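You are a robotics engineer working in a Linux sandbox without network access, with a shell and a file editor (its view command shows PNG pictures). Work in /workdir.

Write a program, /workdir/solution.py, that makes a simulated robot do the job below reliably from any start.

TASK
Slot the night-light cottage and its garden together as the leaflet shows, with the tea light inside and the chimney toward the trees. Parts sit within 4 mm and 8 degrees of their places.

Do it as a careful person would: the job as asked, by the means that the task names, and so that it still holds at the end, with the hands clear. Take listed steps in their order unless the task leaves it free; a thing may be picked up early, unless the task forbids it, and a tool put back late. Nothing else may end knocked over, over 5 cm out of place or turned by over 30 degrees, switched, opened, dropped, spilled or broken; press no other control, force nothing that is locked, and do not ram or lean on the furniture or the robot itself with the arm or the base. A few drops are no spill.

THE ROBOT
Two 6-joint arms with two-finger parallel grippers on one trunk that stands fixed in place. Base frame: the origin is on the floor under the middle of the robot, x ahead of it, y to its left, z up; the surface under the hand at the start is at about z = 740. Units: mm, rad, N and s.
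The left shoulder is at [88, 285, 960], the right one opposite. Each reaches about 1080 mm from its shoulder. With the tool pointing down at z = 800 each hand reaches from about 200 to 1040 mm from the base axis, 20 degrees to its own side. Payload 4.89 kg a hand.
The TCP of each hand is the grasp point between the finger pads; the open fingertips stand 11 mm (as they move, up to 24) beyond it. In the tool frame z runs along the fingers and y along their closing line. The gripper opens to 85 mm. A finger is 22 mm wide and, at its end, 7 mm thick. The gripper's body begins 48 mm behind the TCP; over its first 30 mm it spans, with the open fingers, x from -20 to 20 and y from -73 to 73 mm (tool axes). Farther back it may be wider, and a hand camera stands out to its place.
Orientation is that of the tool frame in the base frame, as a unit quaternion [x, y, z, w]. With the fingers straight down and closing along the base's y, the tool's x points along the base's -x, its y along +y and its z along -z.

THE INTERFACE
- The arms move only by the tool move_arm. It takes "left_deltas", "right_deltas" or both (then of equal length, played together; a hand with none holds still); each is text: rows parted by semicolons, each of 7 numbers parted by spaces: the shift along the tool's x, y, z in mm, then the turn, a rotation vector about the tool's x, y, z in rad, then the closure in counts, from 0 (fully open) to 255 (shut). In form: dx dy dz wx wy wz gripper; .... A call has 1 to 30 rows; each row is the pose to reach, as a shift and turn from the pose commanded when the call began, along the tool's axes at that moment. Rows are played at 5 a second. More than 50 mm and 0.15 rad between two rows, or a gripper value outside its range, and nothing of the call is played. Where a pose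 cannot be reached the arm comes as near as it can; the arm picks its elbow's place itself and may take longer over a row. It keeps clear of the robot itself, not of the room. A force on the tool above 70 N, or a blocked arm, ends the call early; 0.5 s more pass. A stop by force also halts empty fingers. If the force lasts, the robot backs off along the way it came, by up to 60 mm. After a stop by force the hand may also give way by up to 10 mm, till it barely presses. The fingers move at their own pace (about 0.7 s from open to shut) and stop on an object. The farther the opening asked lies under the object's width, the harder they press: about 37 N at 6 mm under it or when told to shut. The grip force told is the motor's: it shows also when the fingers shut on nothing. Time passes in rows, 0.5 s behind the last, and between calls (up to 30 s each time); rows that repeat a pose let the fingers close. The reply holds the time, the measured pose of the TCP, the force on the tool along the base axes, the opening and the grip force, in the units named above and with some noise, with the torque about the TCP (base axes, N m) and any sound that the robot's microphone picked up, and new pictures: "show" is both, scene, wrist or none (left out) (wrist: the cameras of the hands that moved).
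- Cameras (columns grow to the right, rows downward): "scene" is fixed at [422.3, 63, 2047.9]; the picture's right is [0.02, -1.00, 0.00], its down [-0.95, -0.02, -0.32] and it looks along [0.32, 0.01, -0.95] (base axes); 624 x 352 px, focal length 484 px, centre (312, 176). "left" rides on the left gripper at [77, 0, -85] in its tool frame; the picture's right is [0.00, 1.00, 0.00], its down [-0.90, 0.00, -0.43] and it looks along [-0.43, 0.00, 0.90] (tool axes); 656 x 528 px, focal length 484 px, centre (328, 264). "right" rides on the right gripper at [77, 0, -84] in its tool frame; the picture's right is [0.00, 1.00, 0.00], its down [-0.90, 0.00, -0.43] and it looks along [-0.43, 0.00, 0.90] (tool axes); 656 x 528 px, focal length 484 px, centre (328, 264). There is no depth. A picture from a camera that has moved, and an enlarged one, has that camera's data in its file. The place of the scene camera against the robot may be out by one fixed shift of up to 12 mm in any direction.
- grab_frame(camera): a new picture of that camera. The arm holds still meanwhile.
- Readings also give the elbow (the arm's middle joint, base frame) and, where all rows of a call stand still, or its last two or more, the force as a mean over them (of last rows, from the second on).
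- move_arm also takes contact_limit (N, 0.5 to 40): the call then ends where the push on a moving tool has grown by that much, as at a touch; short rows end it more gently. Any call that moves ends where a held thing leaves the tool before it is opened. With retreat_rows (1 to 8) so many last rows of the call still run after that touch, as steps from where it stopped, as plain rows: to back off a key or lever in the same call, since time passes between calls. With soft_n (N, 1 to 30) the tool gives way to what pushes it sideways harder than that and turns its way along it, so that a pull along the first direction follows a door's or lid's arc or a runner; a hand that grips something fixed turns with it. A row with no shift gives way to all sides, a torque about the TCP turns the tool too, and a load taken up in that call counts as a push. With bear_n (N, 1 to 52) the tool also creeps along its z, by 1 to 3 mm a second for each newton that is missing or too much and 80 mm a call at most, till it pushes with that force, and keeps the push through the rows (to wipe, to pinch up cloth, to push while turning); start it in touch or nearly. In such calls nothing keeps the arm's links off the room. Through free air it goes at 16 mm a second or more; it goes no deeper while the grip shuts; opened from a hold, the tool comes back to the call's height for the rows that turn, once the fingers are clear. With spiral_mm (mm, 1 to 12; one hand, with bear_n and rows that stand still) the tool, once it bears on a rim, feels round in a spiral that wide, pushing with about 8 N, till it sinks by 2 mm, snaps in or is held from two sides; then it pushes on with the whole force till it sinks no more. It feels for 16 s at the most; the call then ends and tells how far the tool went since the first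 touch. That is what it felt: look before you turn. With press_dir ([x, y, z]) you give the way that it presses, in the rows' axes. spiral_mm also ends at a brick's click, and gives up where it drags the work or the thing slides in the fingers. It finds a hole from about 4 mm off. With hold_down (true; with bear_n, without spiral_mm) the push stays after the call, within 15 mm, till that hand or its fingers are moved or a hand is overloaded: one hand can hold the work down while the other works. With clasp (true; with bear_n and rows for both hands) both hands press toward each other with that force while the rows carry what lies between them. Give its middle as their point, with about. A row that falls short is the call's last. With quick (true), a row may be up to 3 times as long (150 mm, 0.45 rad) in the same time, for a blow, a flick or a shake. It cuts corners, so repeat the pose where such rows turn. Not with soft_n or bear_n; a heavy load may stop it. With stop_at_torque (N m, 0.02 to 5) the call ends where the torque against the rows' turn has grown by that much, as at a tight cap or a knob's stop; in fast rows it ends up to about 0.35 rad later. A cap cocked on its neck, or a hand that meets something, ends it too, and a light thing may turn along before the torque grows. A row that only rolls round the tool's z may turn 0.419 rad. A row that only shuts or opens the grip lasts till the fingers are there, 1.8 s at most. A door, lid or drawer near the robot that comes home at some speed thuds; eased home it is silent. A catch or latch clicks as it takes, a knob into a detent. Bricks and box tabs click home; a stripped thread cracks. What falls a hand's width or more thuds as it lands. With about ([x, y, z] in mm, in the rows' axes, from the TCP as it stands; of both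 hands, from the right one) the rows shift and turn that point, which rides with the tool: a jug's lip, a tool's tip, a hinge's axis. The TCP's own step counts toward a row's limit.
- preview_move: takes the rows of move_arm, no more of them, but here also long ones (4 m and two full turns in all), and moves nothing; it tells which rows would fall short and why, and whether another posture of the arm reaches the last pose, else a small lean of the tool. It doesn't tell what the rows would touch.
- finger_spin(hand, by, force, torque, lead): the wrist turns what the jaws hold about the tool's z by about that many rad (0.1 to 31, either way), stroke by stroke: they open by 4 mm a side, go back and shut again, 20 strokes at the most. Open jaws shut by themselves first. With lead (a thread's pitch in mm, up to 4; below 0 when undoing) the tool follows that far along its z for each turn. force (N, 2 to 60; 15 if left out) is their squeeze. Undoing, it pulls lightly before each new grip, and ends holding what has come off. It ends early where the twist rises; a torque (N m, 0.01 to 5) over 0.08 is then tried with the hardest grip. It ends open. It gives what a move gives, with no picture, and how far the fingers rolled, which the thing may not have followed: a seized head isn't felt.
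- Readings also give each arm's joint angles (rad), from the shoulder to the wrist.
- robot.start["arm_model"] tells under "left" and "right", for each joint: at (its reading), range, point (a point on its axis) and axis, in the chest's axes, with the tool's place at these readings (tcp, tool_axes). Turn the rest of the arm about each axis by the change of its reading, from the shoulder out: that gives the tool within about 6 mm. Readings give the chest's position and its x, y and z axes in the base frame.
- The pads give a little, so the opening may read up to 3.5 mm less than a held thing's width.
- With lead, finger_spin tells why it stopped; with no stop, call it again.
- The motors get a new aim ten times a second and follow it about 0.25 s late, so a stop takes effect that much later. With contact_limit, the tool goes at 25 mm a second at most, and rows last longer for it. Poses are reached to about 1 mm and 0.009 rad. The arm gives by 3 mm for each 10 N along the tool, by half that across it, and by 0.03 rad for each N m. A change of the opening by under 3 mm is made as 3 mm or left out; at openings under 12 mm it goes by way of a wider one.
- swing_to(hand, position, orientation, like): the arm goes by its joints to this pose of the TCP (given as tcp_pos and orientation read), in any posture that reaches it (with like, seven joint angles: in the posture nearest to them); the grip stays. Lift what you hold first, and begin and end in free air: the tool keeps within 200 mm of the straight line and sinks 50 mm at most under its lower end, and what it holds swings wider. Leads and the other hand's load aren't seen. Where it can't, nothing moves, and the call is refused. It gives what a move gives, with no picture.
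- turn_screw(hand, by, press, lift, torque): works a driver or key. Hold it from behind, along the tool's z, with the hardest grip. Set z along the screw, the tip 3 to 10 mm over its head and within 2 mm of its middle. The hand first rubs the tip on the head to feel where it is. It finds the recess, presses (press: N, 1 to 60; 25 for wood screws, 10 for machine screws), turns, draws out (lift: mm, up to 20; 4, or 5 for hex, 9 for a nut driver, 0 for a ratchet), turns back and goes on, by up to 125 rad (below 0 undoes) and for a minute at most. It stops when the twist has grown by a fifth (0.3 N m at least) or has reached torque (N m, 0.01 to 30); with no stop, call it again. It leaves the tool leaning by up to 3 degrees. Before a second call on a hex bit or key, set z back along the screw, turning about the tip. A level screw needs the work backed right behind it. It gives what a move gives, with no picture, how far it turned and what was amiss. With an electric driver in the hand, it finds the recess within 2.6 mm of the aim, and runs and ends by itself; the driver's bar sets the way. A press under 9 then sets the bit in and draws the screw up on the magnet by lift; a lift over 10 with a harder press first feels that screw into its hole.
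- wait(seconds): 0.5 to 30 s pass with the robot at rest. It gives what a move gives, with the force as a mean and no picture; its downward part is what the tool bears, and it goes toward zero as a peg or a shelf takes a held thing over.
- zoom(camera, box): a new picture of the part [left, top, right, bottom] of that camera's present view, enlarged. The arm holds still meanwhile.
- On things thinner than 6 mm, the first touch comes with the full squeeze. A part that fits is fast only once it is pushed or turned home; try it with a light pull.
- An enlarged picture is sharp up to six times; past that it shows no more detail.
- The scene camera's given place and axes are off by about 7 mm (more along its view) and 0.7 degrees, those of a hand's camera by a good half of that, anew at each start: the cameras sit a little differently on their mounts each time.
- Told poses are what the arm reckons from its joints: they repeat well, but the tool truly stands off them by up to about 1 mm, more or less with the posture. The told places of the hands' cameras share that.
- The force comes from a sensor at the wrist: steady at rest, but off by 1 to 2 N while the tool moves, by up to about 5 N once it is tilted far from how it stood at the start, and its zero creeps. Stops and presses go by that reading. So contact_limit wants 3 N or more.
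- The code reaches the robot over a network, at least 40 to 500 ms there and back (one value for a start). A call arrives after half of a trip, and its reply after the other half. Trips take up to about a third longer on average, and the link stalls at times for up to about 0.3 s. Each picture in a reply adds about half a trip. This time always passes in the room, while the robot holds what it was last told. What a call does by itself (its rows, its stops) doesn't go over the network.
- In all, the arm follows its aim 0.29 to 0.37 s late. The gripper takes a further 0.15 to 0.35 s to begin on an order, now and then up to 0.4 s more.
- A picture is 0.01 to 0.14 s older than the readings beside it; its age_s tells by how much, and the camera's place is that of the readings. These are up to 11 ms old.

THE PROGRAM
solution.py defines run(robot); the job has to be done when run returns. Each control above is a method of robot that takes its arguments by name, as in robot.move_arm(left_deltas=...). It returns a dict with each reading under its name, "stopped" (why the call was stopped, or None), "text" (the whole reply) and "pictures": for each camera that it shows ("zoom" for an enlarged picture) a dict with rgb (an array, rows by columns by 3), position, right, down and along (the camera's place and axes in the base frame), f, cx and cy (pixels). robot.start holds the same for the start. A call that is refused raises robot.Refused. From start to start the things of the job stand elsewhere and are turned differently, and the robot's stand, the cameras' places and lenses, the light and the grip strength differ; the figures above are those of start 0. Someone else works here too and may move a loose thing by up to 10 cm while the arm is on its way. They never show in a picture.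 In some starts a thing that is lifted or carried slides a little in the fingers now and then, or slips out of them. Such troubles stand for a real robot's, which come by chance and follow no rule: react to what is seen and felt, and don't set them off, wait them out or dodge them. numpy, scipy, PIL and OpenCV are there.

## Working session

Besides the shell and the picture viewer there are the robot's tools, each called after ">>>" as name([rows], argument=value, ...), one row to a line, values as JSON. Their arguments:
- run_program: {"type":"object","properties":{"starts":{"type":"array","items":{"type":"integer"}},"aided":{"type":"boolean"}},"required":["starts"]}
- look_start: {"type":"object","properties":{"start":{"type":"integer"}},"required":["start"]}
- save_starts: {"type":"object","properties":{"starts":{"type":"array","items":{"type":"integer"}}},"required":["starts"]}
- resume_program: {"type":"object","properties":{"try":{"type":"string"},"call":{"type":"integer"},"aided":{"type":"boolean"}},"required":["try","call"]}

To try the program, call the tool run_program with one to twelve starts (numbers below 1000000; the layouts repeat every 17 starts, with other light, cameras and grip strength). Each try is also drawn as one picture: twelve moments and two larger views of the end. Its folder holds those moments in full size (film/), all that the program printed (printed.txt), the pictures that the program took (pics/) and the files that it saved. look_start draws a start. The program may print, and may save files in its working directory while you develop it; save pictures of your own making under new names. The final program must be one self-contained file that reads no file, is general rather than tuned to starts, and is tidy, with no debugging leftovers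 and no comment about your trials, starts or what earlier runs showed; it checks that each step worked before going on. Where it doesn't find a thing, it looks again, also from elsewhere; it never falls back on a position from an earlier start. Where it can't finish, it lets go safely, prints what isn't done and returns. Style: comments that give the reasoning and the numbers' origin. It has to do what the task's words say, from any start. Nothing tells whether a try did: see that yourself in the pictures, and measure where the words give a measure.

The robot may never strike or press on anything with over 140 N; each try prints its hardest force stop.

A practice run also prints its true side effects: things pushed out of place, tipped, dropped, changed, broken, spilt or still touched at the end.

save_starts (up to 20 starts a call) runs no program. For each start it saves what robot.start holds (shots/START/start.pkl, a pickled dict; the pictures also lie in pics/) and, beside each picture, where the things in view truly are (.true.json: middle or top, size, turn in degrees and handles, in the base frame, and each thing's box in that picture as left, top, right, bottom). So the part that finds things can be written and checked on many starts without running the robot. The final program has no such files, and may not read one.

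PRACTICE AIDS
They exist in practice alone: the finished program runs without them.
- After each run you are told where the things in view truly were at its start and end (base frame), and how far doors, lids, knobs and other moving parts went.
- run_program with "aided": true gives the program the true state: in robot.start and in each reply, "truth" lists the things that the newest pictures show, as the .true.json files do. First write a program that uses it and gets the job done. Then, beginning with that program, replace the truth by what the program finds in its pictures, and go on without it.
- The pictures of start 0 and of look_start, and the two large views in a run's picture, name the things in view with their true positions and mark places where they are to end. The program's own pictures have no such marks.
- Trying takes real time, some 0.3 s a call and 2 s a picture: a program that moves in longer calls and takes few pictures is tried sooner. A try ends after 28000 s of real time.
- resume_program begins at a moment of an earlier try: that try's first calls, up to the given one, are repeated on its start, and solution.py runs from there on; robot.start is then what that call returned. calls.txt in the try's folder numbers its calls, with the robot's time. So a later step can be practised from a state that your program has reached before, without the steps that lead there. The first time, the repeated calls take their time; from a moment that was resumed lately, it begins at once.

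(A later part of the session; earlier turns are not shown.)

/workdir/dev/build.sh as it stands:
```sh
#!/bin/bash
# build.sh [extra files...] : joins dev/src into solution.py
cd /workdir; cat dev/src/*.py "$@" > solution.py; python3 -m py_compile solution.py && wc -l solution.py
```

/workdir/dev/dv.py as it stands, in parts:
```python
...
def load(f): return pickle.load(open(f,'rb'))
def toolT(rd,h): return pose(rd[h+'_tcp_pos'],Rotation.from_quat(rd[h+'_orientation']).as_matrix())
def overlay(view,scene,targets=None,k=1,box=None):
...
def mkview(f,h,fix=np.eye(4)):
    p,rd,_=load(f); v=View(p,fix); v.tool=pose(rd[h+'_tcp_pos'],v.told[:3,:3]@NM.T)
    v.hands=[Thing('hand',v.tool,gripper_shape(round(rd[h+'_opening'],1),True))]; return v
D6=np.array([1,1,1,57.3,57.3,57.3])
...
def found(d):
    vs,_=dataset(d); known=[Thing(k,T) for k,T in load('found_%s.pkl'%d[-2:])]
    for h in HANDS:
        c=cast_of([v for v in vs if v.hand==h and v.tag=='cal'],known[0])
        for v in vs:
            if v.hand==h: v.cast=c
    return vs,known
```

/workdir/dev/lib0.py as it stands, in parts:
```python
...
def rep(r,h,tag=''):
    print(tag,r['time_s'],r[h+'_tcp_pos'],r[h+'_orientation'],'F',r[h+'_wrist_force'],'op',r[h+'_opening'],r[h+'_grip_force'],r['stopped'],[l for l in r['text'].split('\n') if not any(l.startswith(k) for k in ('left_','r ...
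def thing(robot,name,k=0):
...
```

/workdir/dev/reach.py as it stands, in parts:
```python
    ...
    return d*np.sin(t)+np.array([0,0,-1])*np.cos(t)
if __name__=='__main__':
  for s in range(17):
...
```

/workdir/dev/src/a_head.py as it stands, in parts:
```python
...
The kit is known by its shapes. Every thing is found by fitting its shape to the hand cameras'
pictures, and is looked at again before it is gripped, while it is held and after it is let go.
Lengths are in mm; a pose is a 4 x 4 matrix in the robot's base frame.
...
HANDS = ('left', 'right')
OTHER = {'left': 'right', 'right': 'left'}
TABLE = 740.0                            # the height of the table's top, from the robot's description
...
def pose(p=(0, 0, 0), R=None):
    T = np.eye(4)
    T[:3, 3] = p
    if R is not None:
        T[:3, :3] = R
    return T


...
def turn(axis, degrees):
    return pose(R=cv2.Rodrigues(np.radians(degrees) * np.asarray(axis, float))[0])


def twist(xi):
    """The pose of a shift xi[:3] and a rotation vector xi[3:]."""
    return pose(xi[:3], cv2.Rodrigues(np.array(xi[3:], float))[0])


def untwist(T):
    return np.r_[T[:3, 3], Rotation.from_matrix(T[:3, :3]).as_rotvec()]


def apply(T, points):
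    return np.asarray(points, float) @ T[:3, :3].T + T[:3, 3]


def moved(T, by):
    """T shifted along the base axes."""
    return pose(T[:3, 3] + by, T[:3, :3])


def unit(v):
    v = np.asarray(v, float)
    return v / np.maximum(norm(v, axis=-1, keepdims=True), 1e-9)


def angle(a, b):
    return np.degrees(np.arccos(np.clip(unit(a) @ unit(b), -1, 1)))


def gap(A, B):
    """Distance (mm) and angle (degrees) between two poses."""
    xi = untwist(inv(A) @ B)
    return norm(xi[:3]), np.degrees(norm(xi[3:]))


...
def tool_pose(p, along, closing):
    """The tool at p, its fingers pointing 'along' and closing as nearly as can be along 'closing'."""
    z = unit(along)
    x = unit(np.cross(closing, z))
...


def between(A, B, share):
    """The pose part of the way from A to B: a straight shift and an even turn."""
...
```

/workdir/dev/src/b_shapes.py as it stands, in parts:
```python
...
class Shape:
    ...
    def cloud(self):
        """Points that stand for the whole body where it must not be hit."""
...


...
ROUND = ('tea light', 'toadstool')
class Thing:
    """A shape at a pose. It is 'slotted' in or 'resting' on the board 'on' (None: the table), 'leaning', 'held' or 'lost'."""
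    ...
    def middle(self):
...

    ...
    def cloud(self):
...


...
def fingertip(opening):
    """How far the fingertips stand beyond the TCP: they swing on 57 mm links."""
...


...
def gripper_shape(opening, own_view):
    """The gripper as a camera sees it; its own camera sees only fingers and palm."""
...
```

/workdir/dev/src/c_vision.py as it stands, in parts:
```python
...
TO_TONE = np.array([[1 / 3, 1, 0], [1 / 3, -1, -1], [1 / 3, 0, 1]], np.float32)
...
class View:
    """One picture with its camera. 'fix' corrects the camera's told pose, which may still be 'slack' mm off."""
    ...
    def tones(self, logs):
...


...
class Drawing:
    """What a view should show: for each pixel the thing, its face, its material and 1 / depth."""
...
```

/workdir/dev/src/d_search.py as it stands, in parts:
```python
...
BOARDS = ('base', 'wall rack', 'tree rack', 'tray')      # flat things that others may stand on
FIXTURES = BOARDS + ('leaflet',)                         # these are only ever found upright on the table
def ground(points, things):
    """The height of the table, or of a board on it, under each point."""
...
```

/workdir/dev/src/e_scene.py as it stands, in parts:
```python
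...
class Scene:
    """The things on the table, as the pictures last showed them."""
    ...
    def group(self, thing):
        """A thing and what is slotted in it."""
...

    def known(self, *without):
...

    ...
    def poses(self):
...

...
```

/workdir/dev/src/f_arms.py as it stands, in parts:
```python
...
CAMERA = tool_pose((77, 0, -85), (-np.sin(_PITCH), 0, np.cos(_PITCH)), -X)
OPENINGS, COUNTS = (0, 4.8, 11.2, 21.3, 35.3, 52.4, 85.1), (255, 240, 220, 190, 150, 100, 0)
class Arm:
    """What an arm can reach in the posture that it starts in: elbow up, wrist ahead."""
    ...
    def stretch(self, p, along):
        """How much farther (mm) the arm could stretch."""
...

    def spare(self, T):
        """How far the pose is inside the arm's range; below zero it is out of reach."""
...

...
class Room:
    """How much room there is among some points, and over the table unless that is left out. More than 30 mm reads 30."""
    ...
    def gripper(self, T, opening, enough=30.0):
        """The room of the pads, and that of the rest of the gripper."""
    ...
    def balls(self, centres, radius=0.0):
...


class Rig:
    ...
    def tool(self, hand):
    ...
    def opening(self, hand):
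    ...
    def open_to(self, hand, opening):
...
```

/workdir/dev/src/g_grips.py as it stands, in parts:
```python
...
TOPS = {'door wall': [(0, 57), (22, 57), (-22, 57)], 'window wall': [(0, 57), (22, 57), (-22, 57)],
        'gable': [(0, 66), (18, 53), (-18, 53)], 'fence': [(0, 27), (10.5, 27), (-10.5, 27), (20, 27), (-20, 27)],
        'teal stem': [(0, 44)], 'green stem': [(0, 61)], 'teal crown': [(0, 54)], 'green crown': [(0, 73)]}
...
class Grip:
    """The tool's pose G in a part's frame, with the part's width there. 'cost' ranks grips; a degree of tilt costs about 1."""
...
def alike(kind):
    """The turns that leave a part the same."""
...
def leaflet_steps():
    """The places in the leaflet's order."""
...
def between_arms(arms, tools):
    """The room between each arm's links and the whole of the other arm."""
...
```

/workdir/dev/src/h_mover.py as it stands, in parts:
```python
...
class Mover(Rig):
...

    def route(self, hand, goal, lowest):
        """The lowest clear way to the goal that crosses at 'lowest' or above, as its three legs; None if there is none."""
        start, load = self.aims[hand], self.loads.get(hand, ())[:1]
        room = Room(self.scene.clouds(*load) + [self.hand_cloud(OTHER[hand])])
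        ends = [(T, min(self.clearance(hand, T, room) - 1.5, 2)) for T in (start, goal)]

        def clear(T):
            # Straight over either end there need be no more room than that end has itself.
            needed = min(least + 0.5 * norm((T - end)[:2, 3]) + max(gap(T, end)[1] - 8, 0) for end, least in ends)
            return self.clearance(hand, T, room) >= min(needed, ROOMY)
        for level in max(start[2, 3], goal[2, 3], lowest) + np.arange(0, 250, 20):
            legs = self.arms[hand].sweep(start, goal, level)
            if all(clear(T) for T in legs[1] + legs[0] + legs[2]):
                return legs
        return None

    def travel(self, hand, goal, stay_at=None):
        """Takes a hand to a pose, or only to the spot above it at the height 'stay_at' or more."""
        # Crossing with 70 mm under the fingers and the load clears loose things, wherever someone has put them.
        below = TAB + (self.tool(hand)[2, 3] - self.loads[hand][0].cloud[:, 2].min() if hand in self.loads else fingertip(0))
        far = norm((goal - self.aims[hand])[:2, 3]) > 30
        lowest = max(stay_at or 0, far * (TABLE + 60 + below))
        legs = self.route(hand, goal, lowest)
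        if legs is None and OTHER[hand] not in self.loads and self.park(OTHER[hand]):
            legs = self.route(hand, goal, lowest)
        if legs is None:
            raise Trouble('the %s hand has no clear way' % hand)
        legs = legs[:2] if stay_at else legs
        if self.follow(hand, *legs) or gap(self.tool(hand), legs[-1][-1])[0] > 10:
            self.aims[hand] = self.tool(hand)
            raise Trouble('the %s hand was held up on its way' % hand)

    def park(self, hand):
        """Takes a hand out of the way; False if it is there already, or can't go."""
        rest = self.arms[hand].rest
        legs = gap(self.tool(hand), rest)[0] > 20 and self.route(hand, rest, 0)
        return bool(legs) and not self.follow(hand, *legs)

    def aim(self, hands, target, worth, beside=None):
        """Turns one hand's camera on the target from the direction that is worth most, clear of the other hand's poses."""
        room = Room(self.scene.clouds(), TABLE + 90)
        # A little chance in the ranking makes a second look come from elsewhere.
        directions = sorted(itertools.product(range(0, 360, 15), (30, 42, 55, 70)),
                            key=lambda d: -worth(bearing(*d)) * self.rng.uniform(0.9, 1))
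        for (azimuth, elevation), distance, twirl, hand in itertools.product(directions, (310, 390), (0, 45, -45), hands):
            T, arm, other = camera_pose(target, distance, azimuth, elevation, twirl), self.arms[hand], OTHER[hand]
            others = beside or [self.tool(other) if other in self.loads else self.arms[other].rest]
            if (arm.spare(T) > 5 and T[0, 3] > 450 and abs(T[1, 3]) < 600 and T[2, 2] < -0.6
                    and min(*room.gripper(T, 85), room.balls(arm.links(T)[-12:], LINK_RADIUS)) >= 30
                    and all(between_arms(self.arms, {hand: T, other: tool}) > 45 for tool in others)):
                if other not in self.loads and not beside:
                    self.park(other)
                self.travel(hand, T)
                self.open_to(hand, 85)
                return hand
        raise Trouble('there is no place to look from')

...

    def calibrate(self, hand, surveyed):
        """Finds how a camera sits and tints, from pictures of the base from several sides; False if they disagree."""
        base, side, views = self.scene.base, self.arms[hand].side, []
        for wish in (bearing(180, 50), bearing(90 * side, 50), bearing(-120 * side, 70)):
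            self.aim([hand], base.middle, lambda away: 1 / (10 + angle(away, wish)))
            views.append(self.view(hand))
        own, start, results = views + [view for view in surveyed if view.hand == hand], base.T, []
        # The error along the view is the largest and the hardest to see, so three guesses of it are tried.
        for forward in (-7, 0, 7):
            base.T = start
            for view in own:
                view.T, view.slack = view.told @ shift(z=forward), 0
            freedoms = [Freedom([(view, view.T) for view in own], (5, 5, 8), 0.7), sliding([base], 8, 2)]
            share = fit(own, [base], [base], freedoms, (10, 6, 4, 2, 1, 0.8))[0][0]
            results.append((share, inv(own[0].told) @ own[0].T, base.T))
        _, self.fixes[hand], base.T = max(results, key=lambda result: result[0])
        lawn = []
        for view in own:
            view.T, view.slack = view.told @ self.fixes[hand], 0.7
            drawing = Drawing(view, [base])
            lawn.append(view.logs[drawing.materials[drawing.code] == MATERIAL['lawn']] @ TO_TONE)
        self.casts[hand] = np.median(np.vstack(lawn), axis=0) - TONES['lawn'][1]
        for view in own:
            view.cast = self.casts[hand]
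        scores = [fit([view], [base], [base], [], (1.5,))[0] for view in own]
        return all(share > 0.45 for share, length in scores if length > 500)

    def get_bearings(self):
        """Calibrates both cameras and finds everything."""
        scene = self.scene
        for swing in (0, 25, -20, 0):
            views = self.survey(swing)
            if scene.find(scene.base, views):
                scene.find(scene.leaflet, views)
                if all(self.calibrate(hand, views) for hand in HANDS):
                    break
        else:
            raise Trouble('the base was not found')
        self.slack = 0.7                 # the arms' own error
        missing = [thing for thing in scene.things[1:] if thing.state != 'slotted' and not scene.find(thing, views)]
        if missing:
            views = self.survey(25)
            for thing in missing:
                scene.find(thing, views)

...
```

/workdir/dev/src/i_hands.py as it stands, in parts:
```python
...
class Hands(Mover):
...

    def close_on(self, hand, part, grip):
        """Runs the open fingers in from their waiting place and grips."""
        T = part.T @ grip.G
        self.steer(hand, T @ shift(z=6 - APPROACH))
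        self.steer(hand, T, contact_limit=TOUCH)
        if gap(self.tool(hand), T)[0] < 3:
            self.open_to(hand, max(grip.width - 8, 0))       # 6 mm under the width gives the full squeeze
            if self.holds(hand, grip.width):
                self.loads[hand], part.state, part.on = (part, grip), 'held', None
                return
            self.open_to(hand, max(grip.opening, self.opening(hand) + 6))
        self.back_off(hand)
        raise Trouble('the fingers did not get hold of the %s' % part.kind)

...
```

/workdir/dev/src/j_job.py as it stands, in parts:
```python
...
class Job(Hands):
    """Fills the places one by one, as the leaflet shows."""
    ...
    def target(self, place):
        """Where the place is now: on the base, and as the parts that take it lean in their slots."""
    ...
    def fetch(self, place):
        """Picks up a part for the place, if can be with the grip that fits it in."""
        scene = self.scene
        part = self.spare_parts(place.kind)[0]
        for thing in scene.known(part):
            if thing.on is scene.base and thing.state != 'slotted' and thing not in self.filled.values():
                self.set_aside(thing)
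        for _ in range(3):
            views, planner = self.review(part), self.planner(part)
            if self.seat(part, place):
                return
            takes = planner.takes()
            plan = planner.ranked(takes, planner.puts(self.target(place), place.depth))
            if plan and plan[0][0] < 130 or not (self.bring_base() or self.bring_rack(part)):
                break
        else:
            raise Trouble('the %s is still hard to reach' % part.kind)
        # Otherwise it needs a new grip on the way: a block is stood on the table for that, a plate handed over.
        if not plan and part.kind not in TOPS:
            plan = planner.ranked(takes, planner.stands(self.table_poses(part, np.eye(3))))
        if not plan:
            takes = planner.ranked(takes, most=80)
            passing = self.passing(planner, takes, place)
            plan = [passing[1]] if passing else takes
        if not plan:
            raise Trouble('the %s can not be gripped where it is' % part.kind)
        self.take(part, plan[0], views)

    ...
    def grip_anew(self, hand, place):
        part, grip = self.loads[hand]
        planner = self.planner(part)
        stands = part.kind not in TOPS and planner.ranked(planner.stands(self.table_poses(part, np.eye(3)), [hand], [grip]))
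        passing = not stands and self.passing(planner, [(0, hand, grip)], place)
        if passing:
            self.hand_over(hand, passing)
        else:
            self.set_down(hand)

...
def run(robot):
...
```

```bash
cd /workdir/dev; cat > mock.py <<'E'
from dv import *
class Mock:
    class Refused(Exception): pass
    def __init__(s,poses,seed=0,drops=(),moves=()):
        s.rng=np.random.default_rng(seed); s.start=load('/workdir/shots/0/start.pkl'); s.W=Scene()
        for t,(k,T) in zip(s.W.things,poses):
            t.T=pose(T[:3,3],Rotation.from_matrix(T[:3,:3]).as_matrix())
            if t.state=='lost': t.state='resting'
        for t in s.W.things:
            if t.kind not in FIXTURES and t.on is None and ground(t.middle[None],[s.W.base])[0]>TABLE: t.on=s.W.base
        s.arms={h:Arm(s.start,h) for h in HANDS}; s.cmd={h:toolT(s.start,h) for h in HANDS}; s.T=dict(s.cmd); s.op={h:85.1 for h in HANDS}; s.cnt={h:0 for h in HANDS}
        s.fix={h:twist(s.rng.normal(size=6)*[2.3,2.3,3.5,.004,.004,.004]) for h in HANDS}; s.held={}; s.places=leaflet_steps(); s.calls=s.pics=s.picks=0; s.drops=set(drops); s.hits=set(); s.fall=None; s.t=0; s.moves=dict(moves)
    def reply(s,stopped=None):
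        r={'stopped':stopped,'text':'','time_s':s.t}
        for h in HANDS: r.update({h+'_tcp_pos':list(s.T[h][:3,3]),h+'_orientation':list(Rotation.from_matrix(s.T[h][:3,:3]).as_quat()),h+'_opening':s.op[h],h+'_wrist_force':[0,0,0]})
        return r
    def near_place(s,t):
        for p in s.places:
            if p.kind==t.kind:
                N=s.W.base.T@p.T; T=min((t.T@a for a in alike(t.kind)),key=lambda T:gap(T,N)[1]); e=apply(inv(N),T[:3,3]); a=angle(T[:3,2],Z) if t.kind in ROUND else gap(T,N)[1]
                if norm(e[:2])<5 and a<6 and e[2]<p.depth+.01: return p,N,e
    def settle(s,t,scatter=0):
        n=not scatter and s.near_place(t)
        if n and n[2][2]<3: t.T=n[1]; t.state='slotted'; t.on=s.W.base; return
        for k in range(200):
            R=t.T[:3,:3]; d,c=t.shape.rests
            if scatter or t.kind in TOPS: down=d[s.rng.choice(len(d),p=c/c.sum())]; R=inv(tool_pose(0,-down,s.rng.normal(size=3)))[:3,:3]; R=turn(Z,s.rng.uniform(0,360))[:3,:3]@R
            else:
                dn=d[c>0]@R.T; dn=dn[dn[:,2].argmin()]; R=turn(unit(np.cross(dn,-Z)),angle(dn,-Z))[:3,:3]@R
            m=t.middle+np.r_[s.rng.normal(size=2)*(scatter+k),0]; T=pose(m,R)@pose(-t.shape.middle); g=ground(m[None],s.W.known(t))[0]
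            T=moved(T,Z*(g-apply(T,t.shape.corners)[:,2].min())); cl=apply(T,t.shape.cloud)
            if (ground(cl,s.W.known(t))==g).all() and cl[:,0].min()>605 and Room([o.cloud for o in s.W.known(t) if o.kind not in BOARDS],0).balls(cl)>2: break
        t.T=T; t.state='resting'; t.on=([b for b in s.W.things if b.kind in BOARDS and ground(m[None],[b])[0]>TABLE]+[None])[0]
        if scatter: print('   MOCK fell',t.kind,m.round(),'tilt %d'%angle(T[:3,2],Z),t.on and t.on.kind)
    def grip(s,h,cnt):
        want=np.interp(cnt,COUNTS[::-1],OPENINGS[::-1]); s.cnt[h]=cnt
        if h in s.held and want>s.op[h]:
            t=s.held.pop(h)[0]
            if not s.held: s.settle(t); s.fall=None
        elif h in s.held: return
        elif want<s.op[h]:
            for t in s.W.things:
                if t.kind in FIXTURES: continue
                p=apply(inv(s.T[h]),t.cloud); p=p[(abs(p[:,0])<11)&(abs(p[:,1])<s.op[h]/2+.5)&(p[:,2]>-15)]
                p=p[p[:,2]<fingertip(min(np.ptp(p[:,1]),85))] if len(p) else p
                if len(p)>2 and np.ptp(p[:,1])>want:
                    s.op[h]=np.ptp(p[:,1])-.2; t.T=moved(t.T,-s.T[h][:3,1]*(p[:,1].max()+p[:,1].min())/2); t.state='held'; t.on=None
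                    s.held[h]=t,inv(s.T[h])@t.T; s.picks+=1
                    if s.picks in s.drops: s.fall=s.rng.integers(6,22)
                    return
        s.op[h]=want
    def place(s,h,T):
        for _ in range(3):
            k=s.arms[h].stretch(T[:3,3],T[:3,2])
            if k<0: T=moved(T,k*unit(T[:3,3]-s.arms[h].shoulder))
        s.T[h]=T
        if h in s.held: s.held[h][0].T=T@s.held[h][1]
    def touching(s,h):
        if h not in s.held:
            tip=apply(s.T[h],[[0,0,fingertip(s.op[h])]]); return s.op[h]<1 and tip[0,2]<ground(tip,s.W.things)[0]
        t=s.held[h][0]; n=s.near_place(t)
        if n: return n[2][2]<0 or norm(n[2][:2])>.9 and n[2][2]>n[0].depth-1
        return (t.cloud[:,2]<ground(t.cloud,s.W.things)-.01).any()
    def move_arm(s,left_deltas=None,right_deltas=None,contact_limit=None,bear_n=None,spiral_mm=None,press_dir=None):
        h='left' if left_deltas else 'right'; rows=np.array([r.split() for r in (left_deltas or right_deltas).split(';')],float); s.calls+=1; s.t+=len(rows)*.2+.8
        Ts=[s.cmd[h]]+[s.cmd[h]@twist(r[:6]) for r in rows]
        if len(rows)>30 or any(g[0]>50 or g[1]>8.59 for g in map(gap,Ts,Ts[1:])): raise s.Refused('rows')
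        if rows[0,6]!=s.cnt[h]: s.grip(h,rows[0,6])
        if spiral_mm:
            n=s.near_place(s.held[h][0])
            if n and norm(n[2][:2])<4: s.place(h,moved(s.T[h],-n[1][:3,:3]@n[2]))
            s.cmd[h]=s.T[h]; return s.reply('sank')
        if bear_n:
            tip=apply(s.T[h],[[0,0,24]]); by=(Ts[-1]-Ts[0])[:3,3]
            for b in s.W.things:
                if b.kind in BOARDS and ground(tip,[b])[0]>TABLE:
                    for t in [b]+[t for t in s.W.things if t.on is b]: t.T=moved(t.T,by*.97)
                    print('   MOCK drag',b.kind,by.round())
            s.place(h,Ts[-1]); s.cmd[h]=s.T[h]; return s.reply()
        if not np.abs(rows[:,:6]).any(): return s.reply()
        load_=[t for t,_ in s.held.values()]; rooms=[(t,Room([t.cloud])) for t in s.W.things if t not in load_ and norm(t.middle-Ts[-1][:3,3])<t.shape.radius+500]
        noise=twist(s.rng.normal(size=6)*[.3,.3,.3,.002,.002,.002])
        for A,B in zip(Ts,Ts[1:]):
            for f in np.linspace(0,1,12 if contact_limit else 2)[1:]:
                s.place(h,between(A,B,f)@noise)
                if contact_limit and s.touching(h): s.cmd[h]=s.T[h]; return s.reply('touch')
            if s.arms[h].spare(B)==-100: s.hits.add('awkward')
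            for t,r in rooms:
                if norm(t.middle-B[:3,3])<t.shape.radius+130 and min(r.gripper(s.T[h],s.op[h],1))<-.8 and (t.kind,s.picks) not in s.hits: s.hits.add((t.kind,s.picks)); print('   MOCK HIT',h,t.kind,np.round(r.gripper(s.T[h],s.op[h],1),1))
            if between_arms(s.arms,s.T)<0: s.hits.add('arms')
            if h in s.held and s.fall is not None and len(s.held)==1:
                s.fall-=1
                if s.fall<0: s.settle(s.held.pop(h)[0],25); s.op[h]=np.interp(s.cnt[h],COUNTS[::-1],OPENINGS[::-1]); s.fall=None; s.cmd[h]=s.T[h]; return s.reply('left the tool')
        s.cmd[h]=Ts[-1]; return s.reply()
    def zoom(s,camera,box,key='zoom'):
        L=s.start['pictures'][camera]; k=656/(box[2]-box[0]); C=s.T[camera]@CAMERA; s.pics+=1
        p=dict(rgb=np.zeros((528,656,3),'u1'),position=C[:3,3],right=C[:3,0],down=C[:3,1],along=C[:3,2],f=L['f']*k,cx=(L['cx']-box[0])*k,cy=(L['cy']-box[1])*k)
        v=View(p,s.fix[camera]); v.hands=[Thing('hand',s.T[h],gripper_shape(round(s.op[h],1),h==camera)) for h in HANDS]
        D=Drawing(v,s.W.things); tones=D.tones.copy()
        for i in range(1,len(tones)): th=D.things[D.owners[i]]; tones[i,0]+=.15*(th.T[:3,:3]@th.shape.normals[D.faces[i]])@(-.6,.8,0)
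        im=cv2.GaussianBlur((np.exp(tones@inv(TO_TONE))-10).astype('f4')[D.code],(0,0),.8)
        p['rgb']=np.clip(im+s.rng.normal(size=im.shape)*2,0,255).astype('u1'); return {'pictures':{key:p}}
    def grab_frame(s,camera): return s.zoom(camera,(0,0,656,528),camera)
def mock_run(poses,seed=0,drops=(),tag=''):
    m=Mock(poses,seed,drops); t0=time.time(); log=[]
    def wrap(name,f):
        old=getattr(Job,name)
        def g(self,*a,**k): log.append(f(self,*a)); return old(self,*a,**k)
        setattr(Job,name,g); return name,old
    olds=[wrap('take',lambda j,p,pl,v:'%s%s%d'%(p.kind[:2]+p.kind[-1],pl[1][0].upper(),pl[0])),wrap('hand_over',lambda *a:'HO'),wrap('set_down',lambda *a:'SD'),wrap('drag',lambda j,b,by:'DR'),wrap('hunt',lambda j,t:'hunt:'+t.kind)]
    try: run(m)
    finally:
        for n,o in olds: setattr(Job,n,o)
        print(tag,' '.join(log),'| in',len(m.W.group(m.W.base))-1,m.hits or '','calls %d pics %d sim %ds cpu %ds'%(m.calls,m.pics,m.t,time.time()-t0),flush=True)
if __name__=='__main__':
    for a in sys.argv[1:]:
        a,*dr=a.split(','); mock_run(load('found_%s.pkl'%a),int(a)+sum(map(int,dr)),map(int,dr),a)
E
export OMP_NUM_THREADS=1; (timeout 560 python3 mock.py 22 > o1.txt 2>&1 & timeout 560 python3 mock.py 17 > o2.txt 2>&1; wait); tail -25 o1.txt o2.txt 2>/dev/null || tail -n 25 o1.txt o2.txt
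```

```text
==> o1.txt <==
fence 3: the left hand has no clear way
fence 3: the left hand has no clear way
fence 3: the left hand has no clear way
Done: all parts were seen in their places.
22 tetL49 dolL7 wilL10 gaeL5 gaeL13 rofL3 chyR26 temR75 grmR8 tenR15 grnR15 tolL36 tolR61 feeR42 feeR34 feeR37 SD feeR60 HO | in 16  calls 366 pics 162 sim 998s cpu 117s

==> o2.txt <==
   MOCK drag base [-80. -10.   0.]
toadstool 2: the right hand has no clear way
toadstool 2: the right hand has no clear way
toadstool 2: the right hand has no clear way
Done: all parts were seen in their places.
17 tetL6 dolL7 wilL7 gaeL5 gaeL9 rofL7 DR chyR35 temR75 grmR33 tenR15 grnR45 tolL37 tolR39 SD tolR37 feeR47 feeR38 feeR38 | in 16 {'arms'} calls 370 pics 165 sim 1034s cpu 118s
```

```bash
cd /workdir/dev; python3 - <<'E'
p='src/h_mover.py'; s=open(p).read()
s=s.replace('''                self.travel(hand, T)
                self.open_to(hand, 85)
                return hand
''','''                if self.route(hand, T):
                    self.travel(hand, T)
                    self.open_to(hand, 85)
                    return hand
''')
s=s.replace('''    def route(self, hand, goal, lowest):''','''    def route(self, hand, goal, lowest=0.0):''')
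s=s.replace('''        ends = [(T, min(''','''        if norm((goal - start)[:2, 3]) > 30:
            # Crossing 70 mm over the table clears loose things, wherever someone has put them.
            below = max([fingertip(0)] + [start[2, 3] - part.cloud[:, 2].min() for part in load])
            lowest = max(lowest, TABLE + 70 + below)
        ends = [(T, min(''')
a=s.index("        # Crossing with 70 mm"); b=s.index("        if legs is None:\n")
s=s[:a]+'''        legs = self.route(hand, goal, stay_at)
        if legs is None and OTHER[hand] not in self.loads and self.park(OTHER[hand]):
            legs = self.route(hand, goal, stay_at)
'''+s[b:]
s=s.replace("stay_at=None","stay_at=0.0").replace("self.route(hand, rest, 0)","self.route(hand, rest)")
open(p,'w').write(s)
p='mock.py'; s=open(p).read()
s=s.replace("if between_arms(s.arms,s.T)<0: s.hits.add('arms')","if between_arms(s.arms,s.T)<0: s.hits.add('arms:'+'/'.join(f.name for f in __import__('traceback').extract_stack()[-7:-4]))")
open(p,'w').write(s)
E
cat > x_log.py <<'E'


# ---- dev logging
import pickle as _pk, time as _tm, traceback as _tb
np.set_printoptions(precision=1, suppress=True, linewidth=200)
_J = {}; _N = [0]; _F = []
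def _log(*a):
    j = _J.get('job')
    with open('log.txt', 'a') as f: print('%4d #%d' % (j.now['time_s'] if j else 0, _N[0]), *a, file=f)
def _d6(T): return untwist(T) * [1, 1, 1, 57.3, 57.3, 57.3]
def _state(j):
    S = j.scene.things
    return dict(things=[(t.kind, t.T, t.state, S.index(t.on) if t.on else None) for t in S], fixes=j.fixes, casts=j.casts, front=j.front,
                loads={h: (S.index(p), g.G, g.width) for h, (p, g) in j.loads.items()}, filled={j.places.index(p): S.index(t) for p, t in j.filled.items()},
                aims=dict(j.aims), counts=dict(j.counts), slid={S.index(b): v for b, v in j.slid.items()}, now={k: v for k, v in j.now.items() if k not in ('pictures', 'truth')}, call=_N[0])
def _dump(tag, views=(), thing=None):
    j = _J['job']; name = '%s_%04d.pkl' % (tag, _N[0])
    if views and len([f for f in _J.setdefault('dumps', [])]) > 40: return
    if views: _J['dumps'].append(name)
    V = [dict(rgb=v.rgb, told=v.told, T=v.T, f=v.f, centre=v.centre, cast=v.cast, slack=v.slack, hand=v.hand, tool=v.tool, hands=[(h.T, h.shape.key) for h in v.hands]) for v in views]
    _pk.dump((_state(j), V, j.scene.things.index(thing) if thing else None), open(name, 'wb'))
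_gs = gripper_shape
def gripper_shape(o, own):
    s = _gs(o, own); s.key = (o, own); return s
_fit = fit
def fit(*a, **k):
    r = _fit(*a, **k); _F[:] = r; return r
def _sc(): return ' '.join('%.2f/%d' % x for x in _F[:4])
def _wrap(cls, name, after=None, before=None):
    old = getattr(cls, name)
    def new(self, *a, **k):
        pre = before(self, *a) if before else None
        try: r = old(self, *a, **k)
        except Trouble as t:
            if not getattr(t, 'seen', 0):
                t.seen = 1; _log('TROUBLE in', name, t, _sc(), '|', str(_J['job'].now.get('stopped'))[:150], [round(_J['job'].opening(h), 1) for h in HANDS])
                _dump('trouble', a[1] if name == 'gauge' else ())
            raise
        if after: after(self, r, pre, *a, **k)
        return r
    setattr(cls, name, new)
_wrap(Job, 'get_bearings', lambda j, r, p: (_log('bearings', [_d6(j.fixes[h]) for h in HANDS], [(t.kind[:6], t.state[0], *map(int, t.middle[:2])) for t in j.scene.things if t.state != 'slotted']), _dump('world')))
_wrap(Job, 'fill', None, lambda j, p: p not in j.filled and (_log('=====', p.name), _dump('step')))
_wrap(Job, 'calibrate', lambda j, r, p, h, v: _log('cal', h, r, _sc()))
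_wrap(Job, 'take', None, lambda j, part, pl, v: _log('take', part.kind, part.state, part.middle, 'tilt %d' % angle(part.T[:3, 2], Z), pl[1], 'cost %d' % pl[0], 'tool tilt %d' % angle((pl[3] @ pl[2].G)[:3, 2], -Z), 'w', pl[2].width))
_wrap(Job, 'close_on', lambda j, r, p, h, part, g: _log(' closed', round(j.opening(h), 1), 'off', _d6(inv(j.tool(h)) @ p)[:3], j.now[h + '_wrist_force']), lambda j, h, part, g: part.T @ g.G)
def _ga(j, r, G, h, views, against=()):
    _log(' gauge', _sc(), 'slid', _d6(inv(G) @ j.loads[h][1].G))
    if _F[0][0] < .7: _dump('weak', views, j.loads[h][0])
_wrap(Job, 'gauge', _ga, lambda j, h, *a: j.loads[h][1].G)
def _pl(j, r, p, h, poses, **o):
    if j.loads.get(h) and ('contact_limit' in o or 'bear_n' in o) and _J.get('place'):
        _log('  spiral' if 'spiral_mm' in o else '  touch', _d6(inv(j.target(_J['place'])) @ j.loads[h][0].T), j.now[h + '_wrist_force'], str(r)[30:75], 'depth', _J['place'].depth)
    elif r and 'contact_limit' not in o: _log('  STOP', h, r[:150])
_wrap(Mover, 'play', _pl)
def _lo(j, h, p): _J['place'] = p
_wrap(Job, 'lower', lambda j, r, *a: _J.pop('place'), _lo)
_wrap(Job, 'seat', lambda j, r, p, part, pl: norm(part.middle - apply(j.scene.base.T @ pl.T, part.shape.middle)) < 15 and _log(' seat', pl.name, r, _d6(min((inv(j.scene.base.T @ pl.T) @ part.T @ s for s in alike(part.kind)), key=lambda T: -np.trace(T))), _sc()[:9]))
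_wrap(Scene, 'confirm', lambda s, r, p, t, v: r or (_log(' NOT confirmed', t.kind, _sc()), _dump('confirm', v, t)))
def _fi(s, r, p, t, v, *a):
    if 'world' in _J and (not r or norm(p - t.middle) > 3): _log(' find', t.kind, r, t.state, t.middle - p, 'tilt %d' % angle(t.T[:3, 2], Z)); _dump('find', v, t)
_wrap(Scene, 'find', _fi, lambda s, t, *a: t.middle)
_wrap(Scene, 'refresh', lambda s, r, p, v: [_log(' moved', t.kind, _d6(inv(p[t]) @ t.T)) for t in s.things if t.state != 'slotted' and gap(p[t], t.T)[0] > 2], lambda s, v: s.poses())
for _n in ('hunt', 'set_down', 'hand_over', 'drag', 'set_aside', 'inspect'):
    _wrap(Job, _n, None, lambda j, *a, n=_n: _log(n.upper(), *[getattr(x, 'kind', x) for x in a if isinstance(x, (Thing, str, np.ndarray))]))
for _n in ('travel', 'aim', 'fetch', 'fit_in', 'review'): _wrap(Job, _n)
_init = Job.__init__
def _new_init(j, robot):
    class R:
        def __getattr__(s, n):
            a = getattr(robot, n)
            if n not in ('move_arm', 'zoom', 'grab_frame'): return a
            def f(**k):
                _N[0] += 1; return a(**k)
            return f
    _init(j, R()); _J['job'] = j
Job.__init__ = _new_init
_gb = Job.get_bearings
def _new_gb(j):
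    if '_RESUME' not in globals(): _gb(j)
    else:
        st = _pk.loads(_RESUME); S = j.scene.things
        for t, (k, T, s, on) in zip(S, st['things']): t.T, t.state, t.on = T, s, None if on is None else S[on]
        j.fixes, j.casts, j.slack, j.counts, j.aims = st['fixes'], st['casts'], .7, st['counts'], st['aims']
        j.loads = {h: (S[i], Grip(G, w)) for h, (i, G, w) in st['loads'].items()}; j.filled = {j.places[p]: S[t] for p, t in st['filled'].items()}
        j.slid = {S[b]: v for b, v in st['slid'].items()}; _N[0] = st['call']
    _J['world'] = 1
Job.get_bearings = _new_gb
_run = run
def run(robot):
    t0 = _tm.time()
    try: _run(robot)
    except Exception: _log(_tb.format_exc()); _dump('crash'); raise
    finally: _log('END wall %d cpu %d' % (_tm.time() - t0, _tm.process_time())); _dump('end')
E
bash build.sh dev/x_log.py; mkdir -p /tmp/w; cd /tmp/w; rm -f *; cat > /tmp/w_run.py <<'E'
import sys; sys.path.insert(0,'/workdir/dev'); sys.path.insert(0,'/workdir')
import mock, solution
solution.run(mock.Mock(mock.load('/workdir/dev/found_%s.pkl'%sys.argv[1]),1,[3]))
E
export OMP_NUM_THREADS=1; (cd /workdir/dev; timeout 560 python3 mock.py 18 19 21 > o1.txt 2>&1 &  cd /tmp/w; timeout 500 python3 /tmp/w_run.py 22 2>&1 | tail -n 12; wait); head -n 45 log.txt | cut -c1-220; cat /workdir/dev/o1.txt
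```

```text
2124 solution.py
   MOCK fell window wall [756. 353. 876.] tilt 89 None
window wall: the window wall slipped out of the fingers
Done: all parts were seen in their places.
  54 #25 cal left True 0.79/3854
  74 #32 cal right True 0.80/3779
  74 #32 bearings [array([ 0.9,  2.1,  1.7, -0.2,  0.2,  0.1]), array([-1.2,  1.6,  1.9,  0.2,  0. ,  0.1])] [('base', 'r', 729, -44), ('leafle', 'r', 1101, 14), ('wall r', 'r', 882, 209), ('tree r', 'r', 876, -310), ('r
  74 #32 ===== tea light
  90 #37  moved tree rack [-2.1 -0.3 -0.   0.  -0.   0.2]
  90 #37 take tea light resting [944.2   1.9 757. ] tilt 0 left cost 48 tool tilt 15 w 38
 101 #43  closed 37.6 off [ 0.6 -0.   0.8] [0, 0, 0]
 112 #48  gauge 0.98/290 slid [-0.7 -0.  -0.6  0.  -0.4 -0.1]
 114 #51  gauge 0.98/305 0.92/1870 slid [ 0.2 -0.  -0.4 -0.   0.2 -0.4]
 120 #55   touch [ 0.6  0.1 -0.2  0.   0.  -0. ] [0, 0, 0]  depth 6.0
 123 #59  seat tea light True [ 0.1  0.   0.   0.1  0.1 -0. ] 0.97/2651
 123 #59 ===== door wall
 135 #63  moved wall rack [ 0.  -2.1 -0.   0.   0.   0.1]
 135 #63  moved toadstool [ 1.6  1.9 -0.  -0.   0.   0. ]
 135 #63  moved chimney [-0.8  3.1 -0.   0.   0.   0.3]
 135 #63 take door wall slotted [820.5 217.6 777.8] tilt 0 left cost 8 tool tilt 0 w 5.0
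 146 #69  closed 4.8 off [-0.5 -0.1 -0.2] [0, 0, 0]
 160 #75  moved toadstool [-1.3 -2.   0.   0.  -0.   0. ]
 160 #75  moved toadstool [-1.6  1.5  0.  -0.  -0.   0. ]
 160 #75  moved chimney [-1.7 -2.1 -0.   0.  -0.  -2. ]
 160 #75  gauge 0.96/1098 slid [ 0.8 -0.2 -0.1 -0.3 -0.1 -0.1]
 163 #78  gauge 0.99/1067 0.94/3610 slid [-0.2  0.   0.1 -0.3  0.1 -0.1]
 168 #82   touch [-0.5  0.1 -0.1 -0.   0.1 -0.2] [0, 0, 0]  depth 10.5
 172 #86  seat door wall True [ 0.1 -0.  -0.1 -0.  -0.1 -0. ] 0.95/3850
 172 #86 ===== window wall
 183 #90 take window wall slotted [860.1 212.1 777.9] tilt 0 left cost 8 tool tilt 0 w 5.0
 194 #96  closed 4.9 off [-0.1 -0.2 -0.5] [0, 0, 0]
 203 #98 TROUBLE in play the window wall slipped out of the fingers 1.00/385 | left the tool [np.float64(0.0), 85.1]
 203 #98 HUNT window wall
 219 #105  moved tray [-0.8  2.  -0.   0.   0.   0.3]
 219 #105  moved chimney [ 3.   0.7  0.   0.  -0.   0.9]
 219 #105  find window wall True resting [ -90.8  180.4 -132.9] tilt 89
 234 #110  moved roof [ 1.7  1.4 -0.   0.  -0.  -0. ]
 234 #110 take window wall resting [756.  352.8 742.6] tilt 89 left cost 46 tool tilt 0 w 66.5
 244 #116  closed 66.4 off [-0.1  0.   0.1] [0, 0, 0]
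 246 #117 HAND_OVER left
 260 #123  gauge 0.98/962 slid [ 0.4  0.5  0.1  0.2  0.2 -0.2]
 262 #126  gauge 0.98/918 slid [-0.1 -0.5 -0.2 -0.2  0.  -0. ]
 268 #130  closed 5.0 off [-0.6 -0.5  0. ] [0, 0, 0]
 287 #139  gauge 0.99/984 slid [ 0.6 -0.1  0.7  0.1  0.3  0.5]
 289 #142  gauge 1.00/886 0.95/2153 slid [ 0.3  0.2 -0.7  0.4  0.  -0.2]
 295 #146   touch [ 0.6  0.5 10.7  0.2 -0.2  0. ] [0, 0, 0]  depth 10.5
 296 #147   spiral [ 0.6  0.5 10.7  0.2 -0.2  0. ] [0, 0, 0]  depth 10.5
 298 #150  gauge 1.00/861 0.94/2125 slid [-0.2  0.1  0.1 -0.3 -0.2 -0.3]
 303 #154   touch [-0.1  0.  -0.1 -0.   0.  -0.1] [0, 0, 0]  depth 10.5
   MOCK drag base [-60.  -0.   0.]
   MOCK drag base [ -0. -20.   0.]
   MOCK drag wall rack [-35.   0.  -0.]
inner gable: the gable is still hard to reach
green stem: the right hand has no clear way
green stem: the right hand has no clear way
green stem: the right hand has no clear way
green stem: the right hand has no clear way
green stem: the right hand has no clear way
green stem: the right hand has no clear way
green stem: the right hand has no clear way
green stem: the right hand has no clear way
teal crown: the right hand has no clear way
teal crown: the right hand has no clear way
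teal crown: the right hand has no clear way
teal crown: the right hand has no clear way
teal crown: the right hand has no clear way
teal crown: the right hand has no clear way
teal crown: the right hand has no clear way
teal crown: the right hand has no clear way
toadstool 1: the left hand has no clear way
toadstool 1: the left hand has no clear way
toadstool 1: the left hand has no clear way
toadstool 1: the left hand has no clear way
   MOCK HIT left roof [-1.8  1. ]
Done: all parts were seen in their places.
18 tetR7 dolL5 wilL8 gaeL39 DR DR DR gaeL8 rofL3 chyL4 temR85 grmR90 grmR89 grmR69 grmR69 grmR69 grmR89 grmR69 grmR69 tenR32 tenR83 tenR33 tenR32 tenR51 tenR31 tenR84 tenR85 tolL109 tolL109 tolL109 tolL109 tolL109 tolR44 feeR98 feeR45 feeR26 grmR89 tenR31 grnR115 | in 16 {'arms:look/aim/park', 'arms:look/aim/travel', ('roof', 9), 'arms:take/travel/park'} calls 448 pics 193 sim 1474s cpu 235s
tea light: it does not go in
tea light: it does not go in
tea light: it does not go in
   MOCK drag base [-20. -10.   0.]
Done: all parts were seen in their places.
19 tetR44 SD DR tetR22 HO dolL8 wilL12 gaeL5 gaeL37 rofL6 chyR28 temR76 grmR37 tenR15 grnR41 tolL35 tolR35 feeR44 feeR33 feeR37 | in 16  calls 448 pics 191 sim 1157s cpu 123s
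inner gable: the fingers did not get hold of the gable
   MOCK drag base [-10. -30.   0.]
   MOCK drag tree rack [-35. -20.  -0.]
Done: all parts were seen in their places.
21 tetL6 dolL6 wilL14 gaeL29 gaeL16 gaeL16 rofL12 chyR5 temR75 DR DR grmR31 tenR19 grnR25 tolL71 tolR36 feeR94 feeR35 feeR39 | in 16 {'arms:fit_in/bring/travel', 'arms:fetch/g/take', 'arms:take/close_on/steer', 'arms:g/take/travel'} calls 390 pics 177 sim 1061s cpu 123s
```

>>> run_program(starts=[22,17])

```text
start 22: the program ran to its end; ended at 1292 s after 542 calls; force stops 0; side effects: cottage toadstool is still touched; picture: runs/014_start22/film.png
truly, at the start (base frame, mm): cottage garden base middle [730.0, -45.0, 748.0], turned -92.0 degrees; battery tea light middle [946.0, 1.0, 757.0], turned 115.0 degrees; cottage door wall middle [823.0, 217.0, 778.0], turned -98.0 degrees; cottage window wall middle [862.0, 212.0, 778.0], turned -98.0 degrees; pink cottage gable middle [902.0, 206.0, 786.0], turned -98.0 degrees; pink cottage gable middle [942.0, 201.0, 786.0], turned -98.0 degrees; red cottage roof middle [700.0, 155.0, 771.0], turned -9.0 degrees; grey chimney middle [944.0, -51.0, 762.0], turned -150.0 degrees; green tree stem middle [938.0, -270.0, 781.0], turned -91.0 degrees; green tree crown middle [936.0, -354.0, 789.0], turned -91.0 degrees; teal tree stem middle [896.0, -354.0, 772.0], turned -91.0 degrees; teal tree crown middle [898.0, -270.0, 779.0], turned -91.0 degrees; white picket fence middle [818.0, -265.0, 762.0], turned -91.0 degrees; white picket fence middle [816.0, -355.0, 762.0], turned -91.0 degrees; white picket fence middle [857.0, -311.0, 762.0], turned -91.0 degrees; red toadstool middle [885.0, -23.0, 757.0], turned -136.0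 degrees
truly, at the end (base frame, mm): cottage garden base middle [730.0, -44.0, 748.0], turned -92.0 degrees; battery tea light middle [758.0, -1.0, 768.0], turned 150.0 degrees; cottage door wall middle [730.0, 1.0, 779.0], turned 88.0 degrees; cottage window wall middle [786.0, -1.0, 779.0], turned 88.0 degrees; pink cottage gable middle [760.0, 44.0, 797.0], turned 178.0 degrees; pink cottage gable middle [757.0, -44.0, 797.0], turned 178.0 degrees; red cottage roof middle [758.0, 0.0, 831.0], turned -92.0 degrees; grey chimney middle [758.0, -26.0, 861.0], turned -92.0 degrees; green tree stem middle [765.0, -119.0, 782.0], turned -92.0 degrees; green tree crown middle [766.0, -119.0, 801.0], turned -1.0 degrees; teal tree stem middle [708.0, -119.0, 773.0], turned -92.0 degrees; teal tree crown middle [708.0, -119.0, 791.0], turned 179.0 degrees; white picket fence middle [666.0, -38.0, 763.0], turned -92.0 degrees; white picket fence middle [670.0, 44.0, 763.0], turned 88.0 degrees; white picket fence middle [664.0, -117.0, 763.0], turned 88.0 degrees; red toadstool middle [698.0, 59.0, 762.0], turned -96.0 degrees
toadstool 1: it no longer sits in its place
toadstool 2: it no longer sits in its place
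toadstool 2: the right hand has no clear way
toadstool 2: the right hand has no clear way
toadstool 2: the right hand has no clear way
toadstool 2: the right hand has no clear way
toadstool 2: the right hand has no clear way
toadstool 2: the right hand has no clear way
toadstool 1: it no longer sits in its place
Not done: toadstool 1, toadstool 2

start 17: the program ran to its end; ended at 1252 s after 548 calls; force stops 0; side effects: none; picture: runs/014_start17/film.png
truly, at the start (base frame, mm): cottage garden base middle [836.0, 76.0, 748.0], turned -83.0 degrees; battery tea light middle [821.0, 83.0, 773.0], turned 87.0 degrees; cottage door wall middle [832.0, 329.0, 778.0], turned -103.0 degrees; cottage window wall middle [872.0, 320.0, 778.0], turned -103.0 degrees; pink cottage gable middle [911.0, 311.0, 786.0], turned -103.0 degrees; pink cottage gable middle [950.0, 303.0, 786.0], turned -103.0 degrees; red cottage roof middle [716.0, 389.0, 771.0], turned 94.0 degrees; grey chimney middle [989.0, -160.0, 762.0], turned 20.0 degrees; green tree stem middle [935.0, -153.0, 781.0], turned -89.0 degrees; green tree crown middle [937.0, -237.0, 789.0], turned -89.0 degrees; teal tree stem middle [897.0, -238.0, 772.0], turned -89.0 degrees; teal tree crown middle [895.0, -154.0, 779.0], turned -89.0 degrees; white picket fence middle [815.0, -153.0, 762.0], turned -89.0 degrees; white picket fence middle [817.0, -243.0, 762.0], turned -89.0 degrees; white picket fence middle [856.0, -197.0, 762.0], turned -89.0 degrees; red toadstool middle [745.0, -86.0, 757.0], turned -124.0 degrees
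truly, at the end (base frame, mm): cottage garden base middle [762.0, 56.0, 748.0], turned -92.0 degrees; battery tea light middle [790.0, 100.0, 768.0], turned 79.0 degrees; cottage door wall middle [762.0, 101.0, 779.0], turned 88.0 degrees; cottage window wall middle [818.0, 99.0, 779.0], turned 88.0 degrees; pink cottage gable middle [792.0, 144.0, 797.0], turned 178.0 degrees; pink cottage gable middle [788.0, 56.0, 797.0], turned 178.0 degrees; red cottage roof middle [790.0, 100.0, 831.0], turned -92.0 degrees; grey chimney middle [789.0, 74.0, 861.0], turned 88.0 degrees; green tree stem middle [798.0, -19.0, 782.0], turned 88.0 degrees; green tree crown middle [798.0, -19.0, 801.0], turned 178.0 degrees; teal tree stem middle [739.0, -19.0, 773.0], turned -91.0 degrees; teal tree crown middle [739.0, -19.0, 791.0], turned 179.0 degrees; white picket fence middle [701.0, 145.0, 763.0], turned -92.0 degrees; white picket fence middle [698.0, 63.0, 763.0], turned -92.0 degrees; white picket fence middle [695.0, -17.0, 763.0], turned -92.0 degrees; red toadstool middle [727.0, 32.0, 762.0], turned -149.0 degrees
chimney: the left hand was held up on its way
chimney: the base has been moved
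fence 3: the left hand was held up on its way
toadstool 1: it no longer sits in its place
Done: all parts were seen in their places.
```

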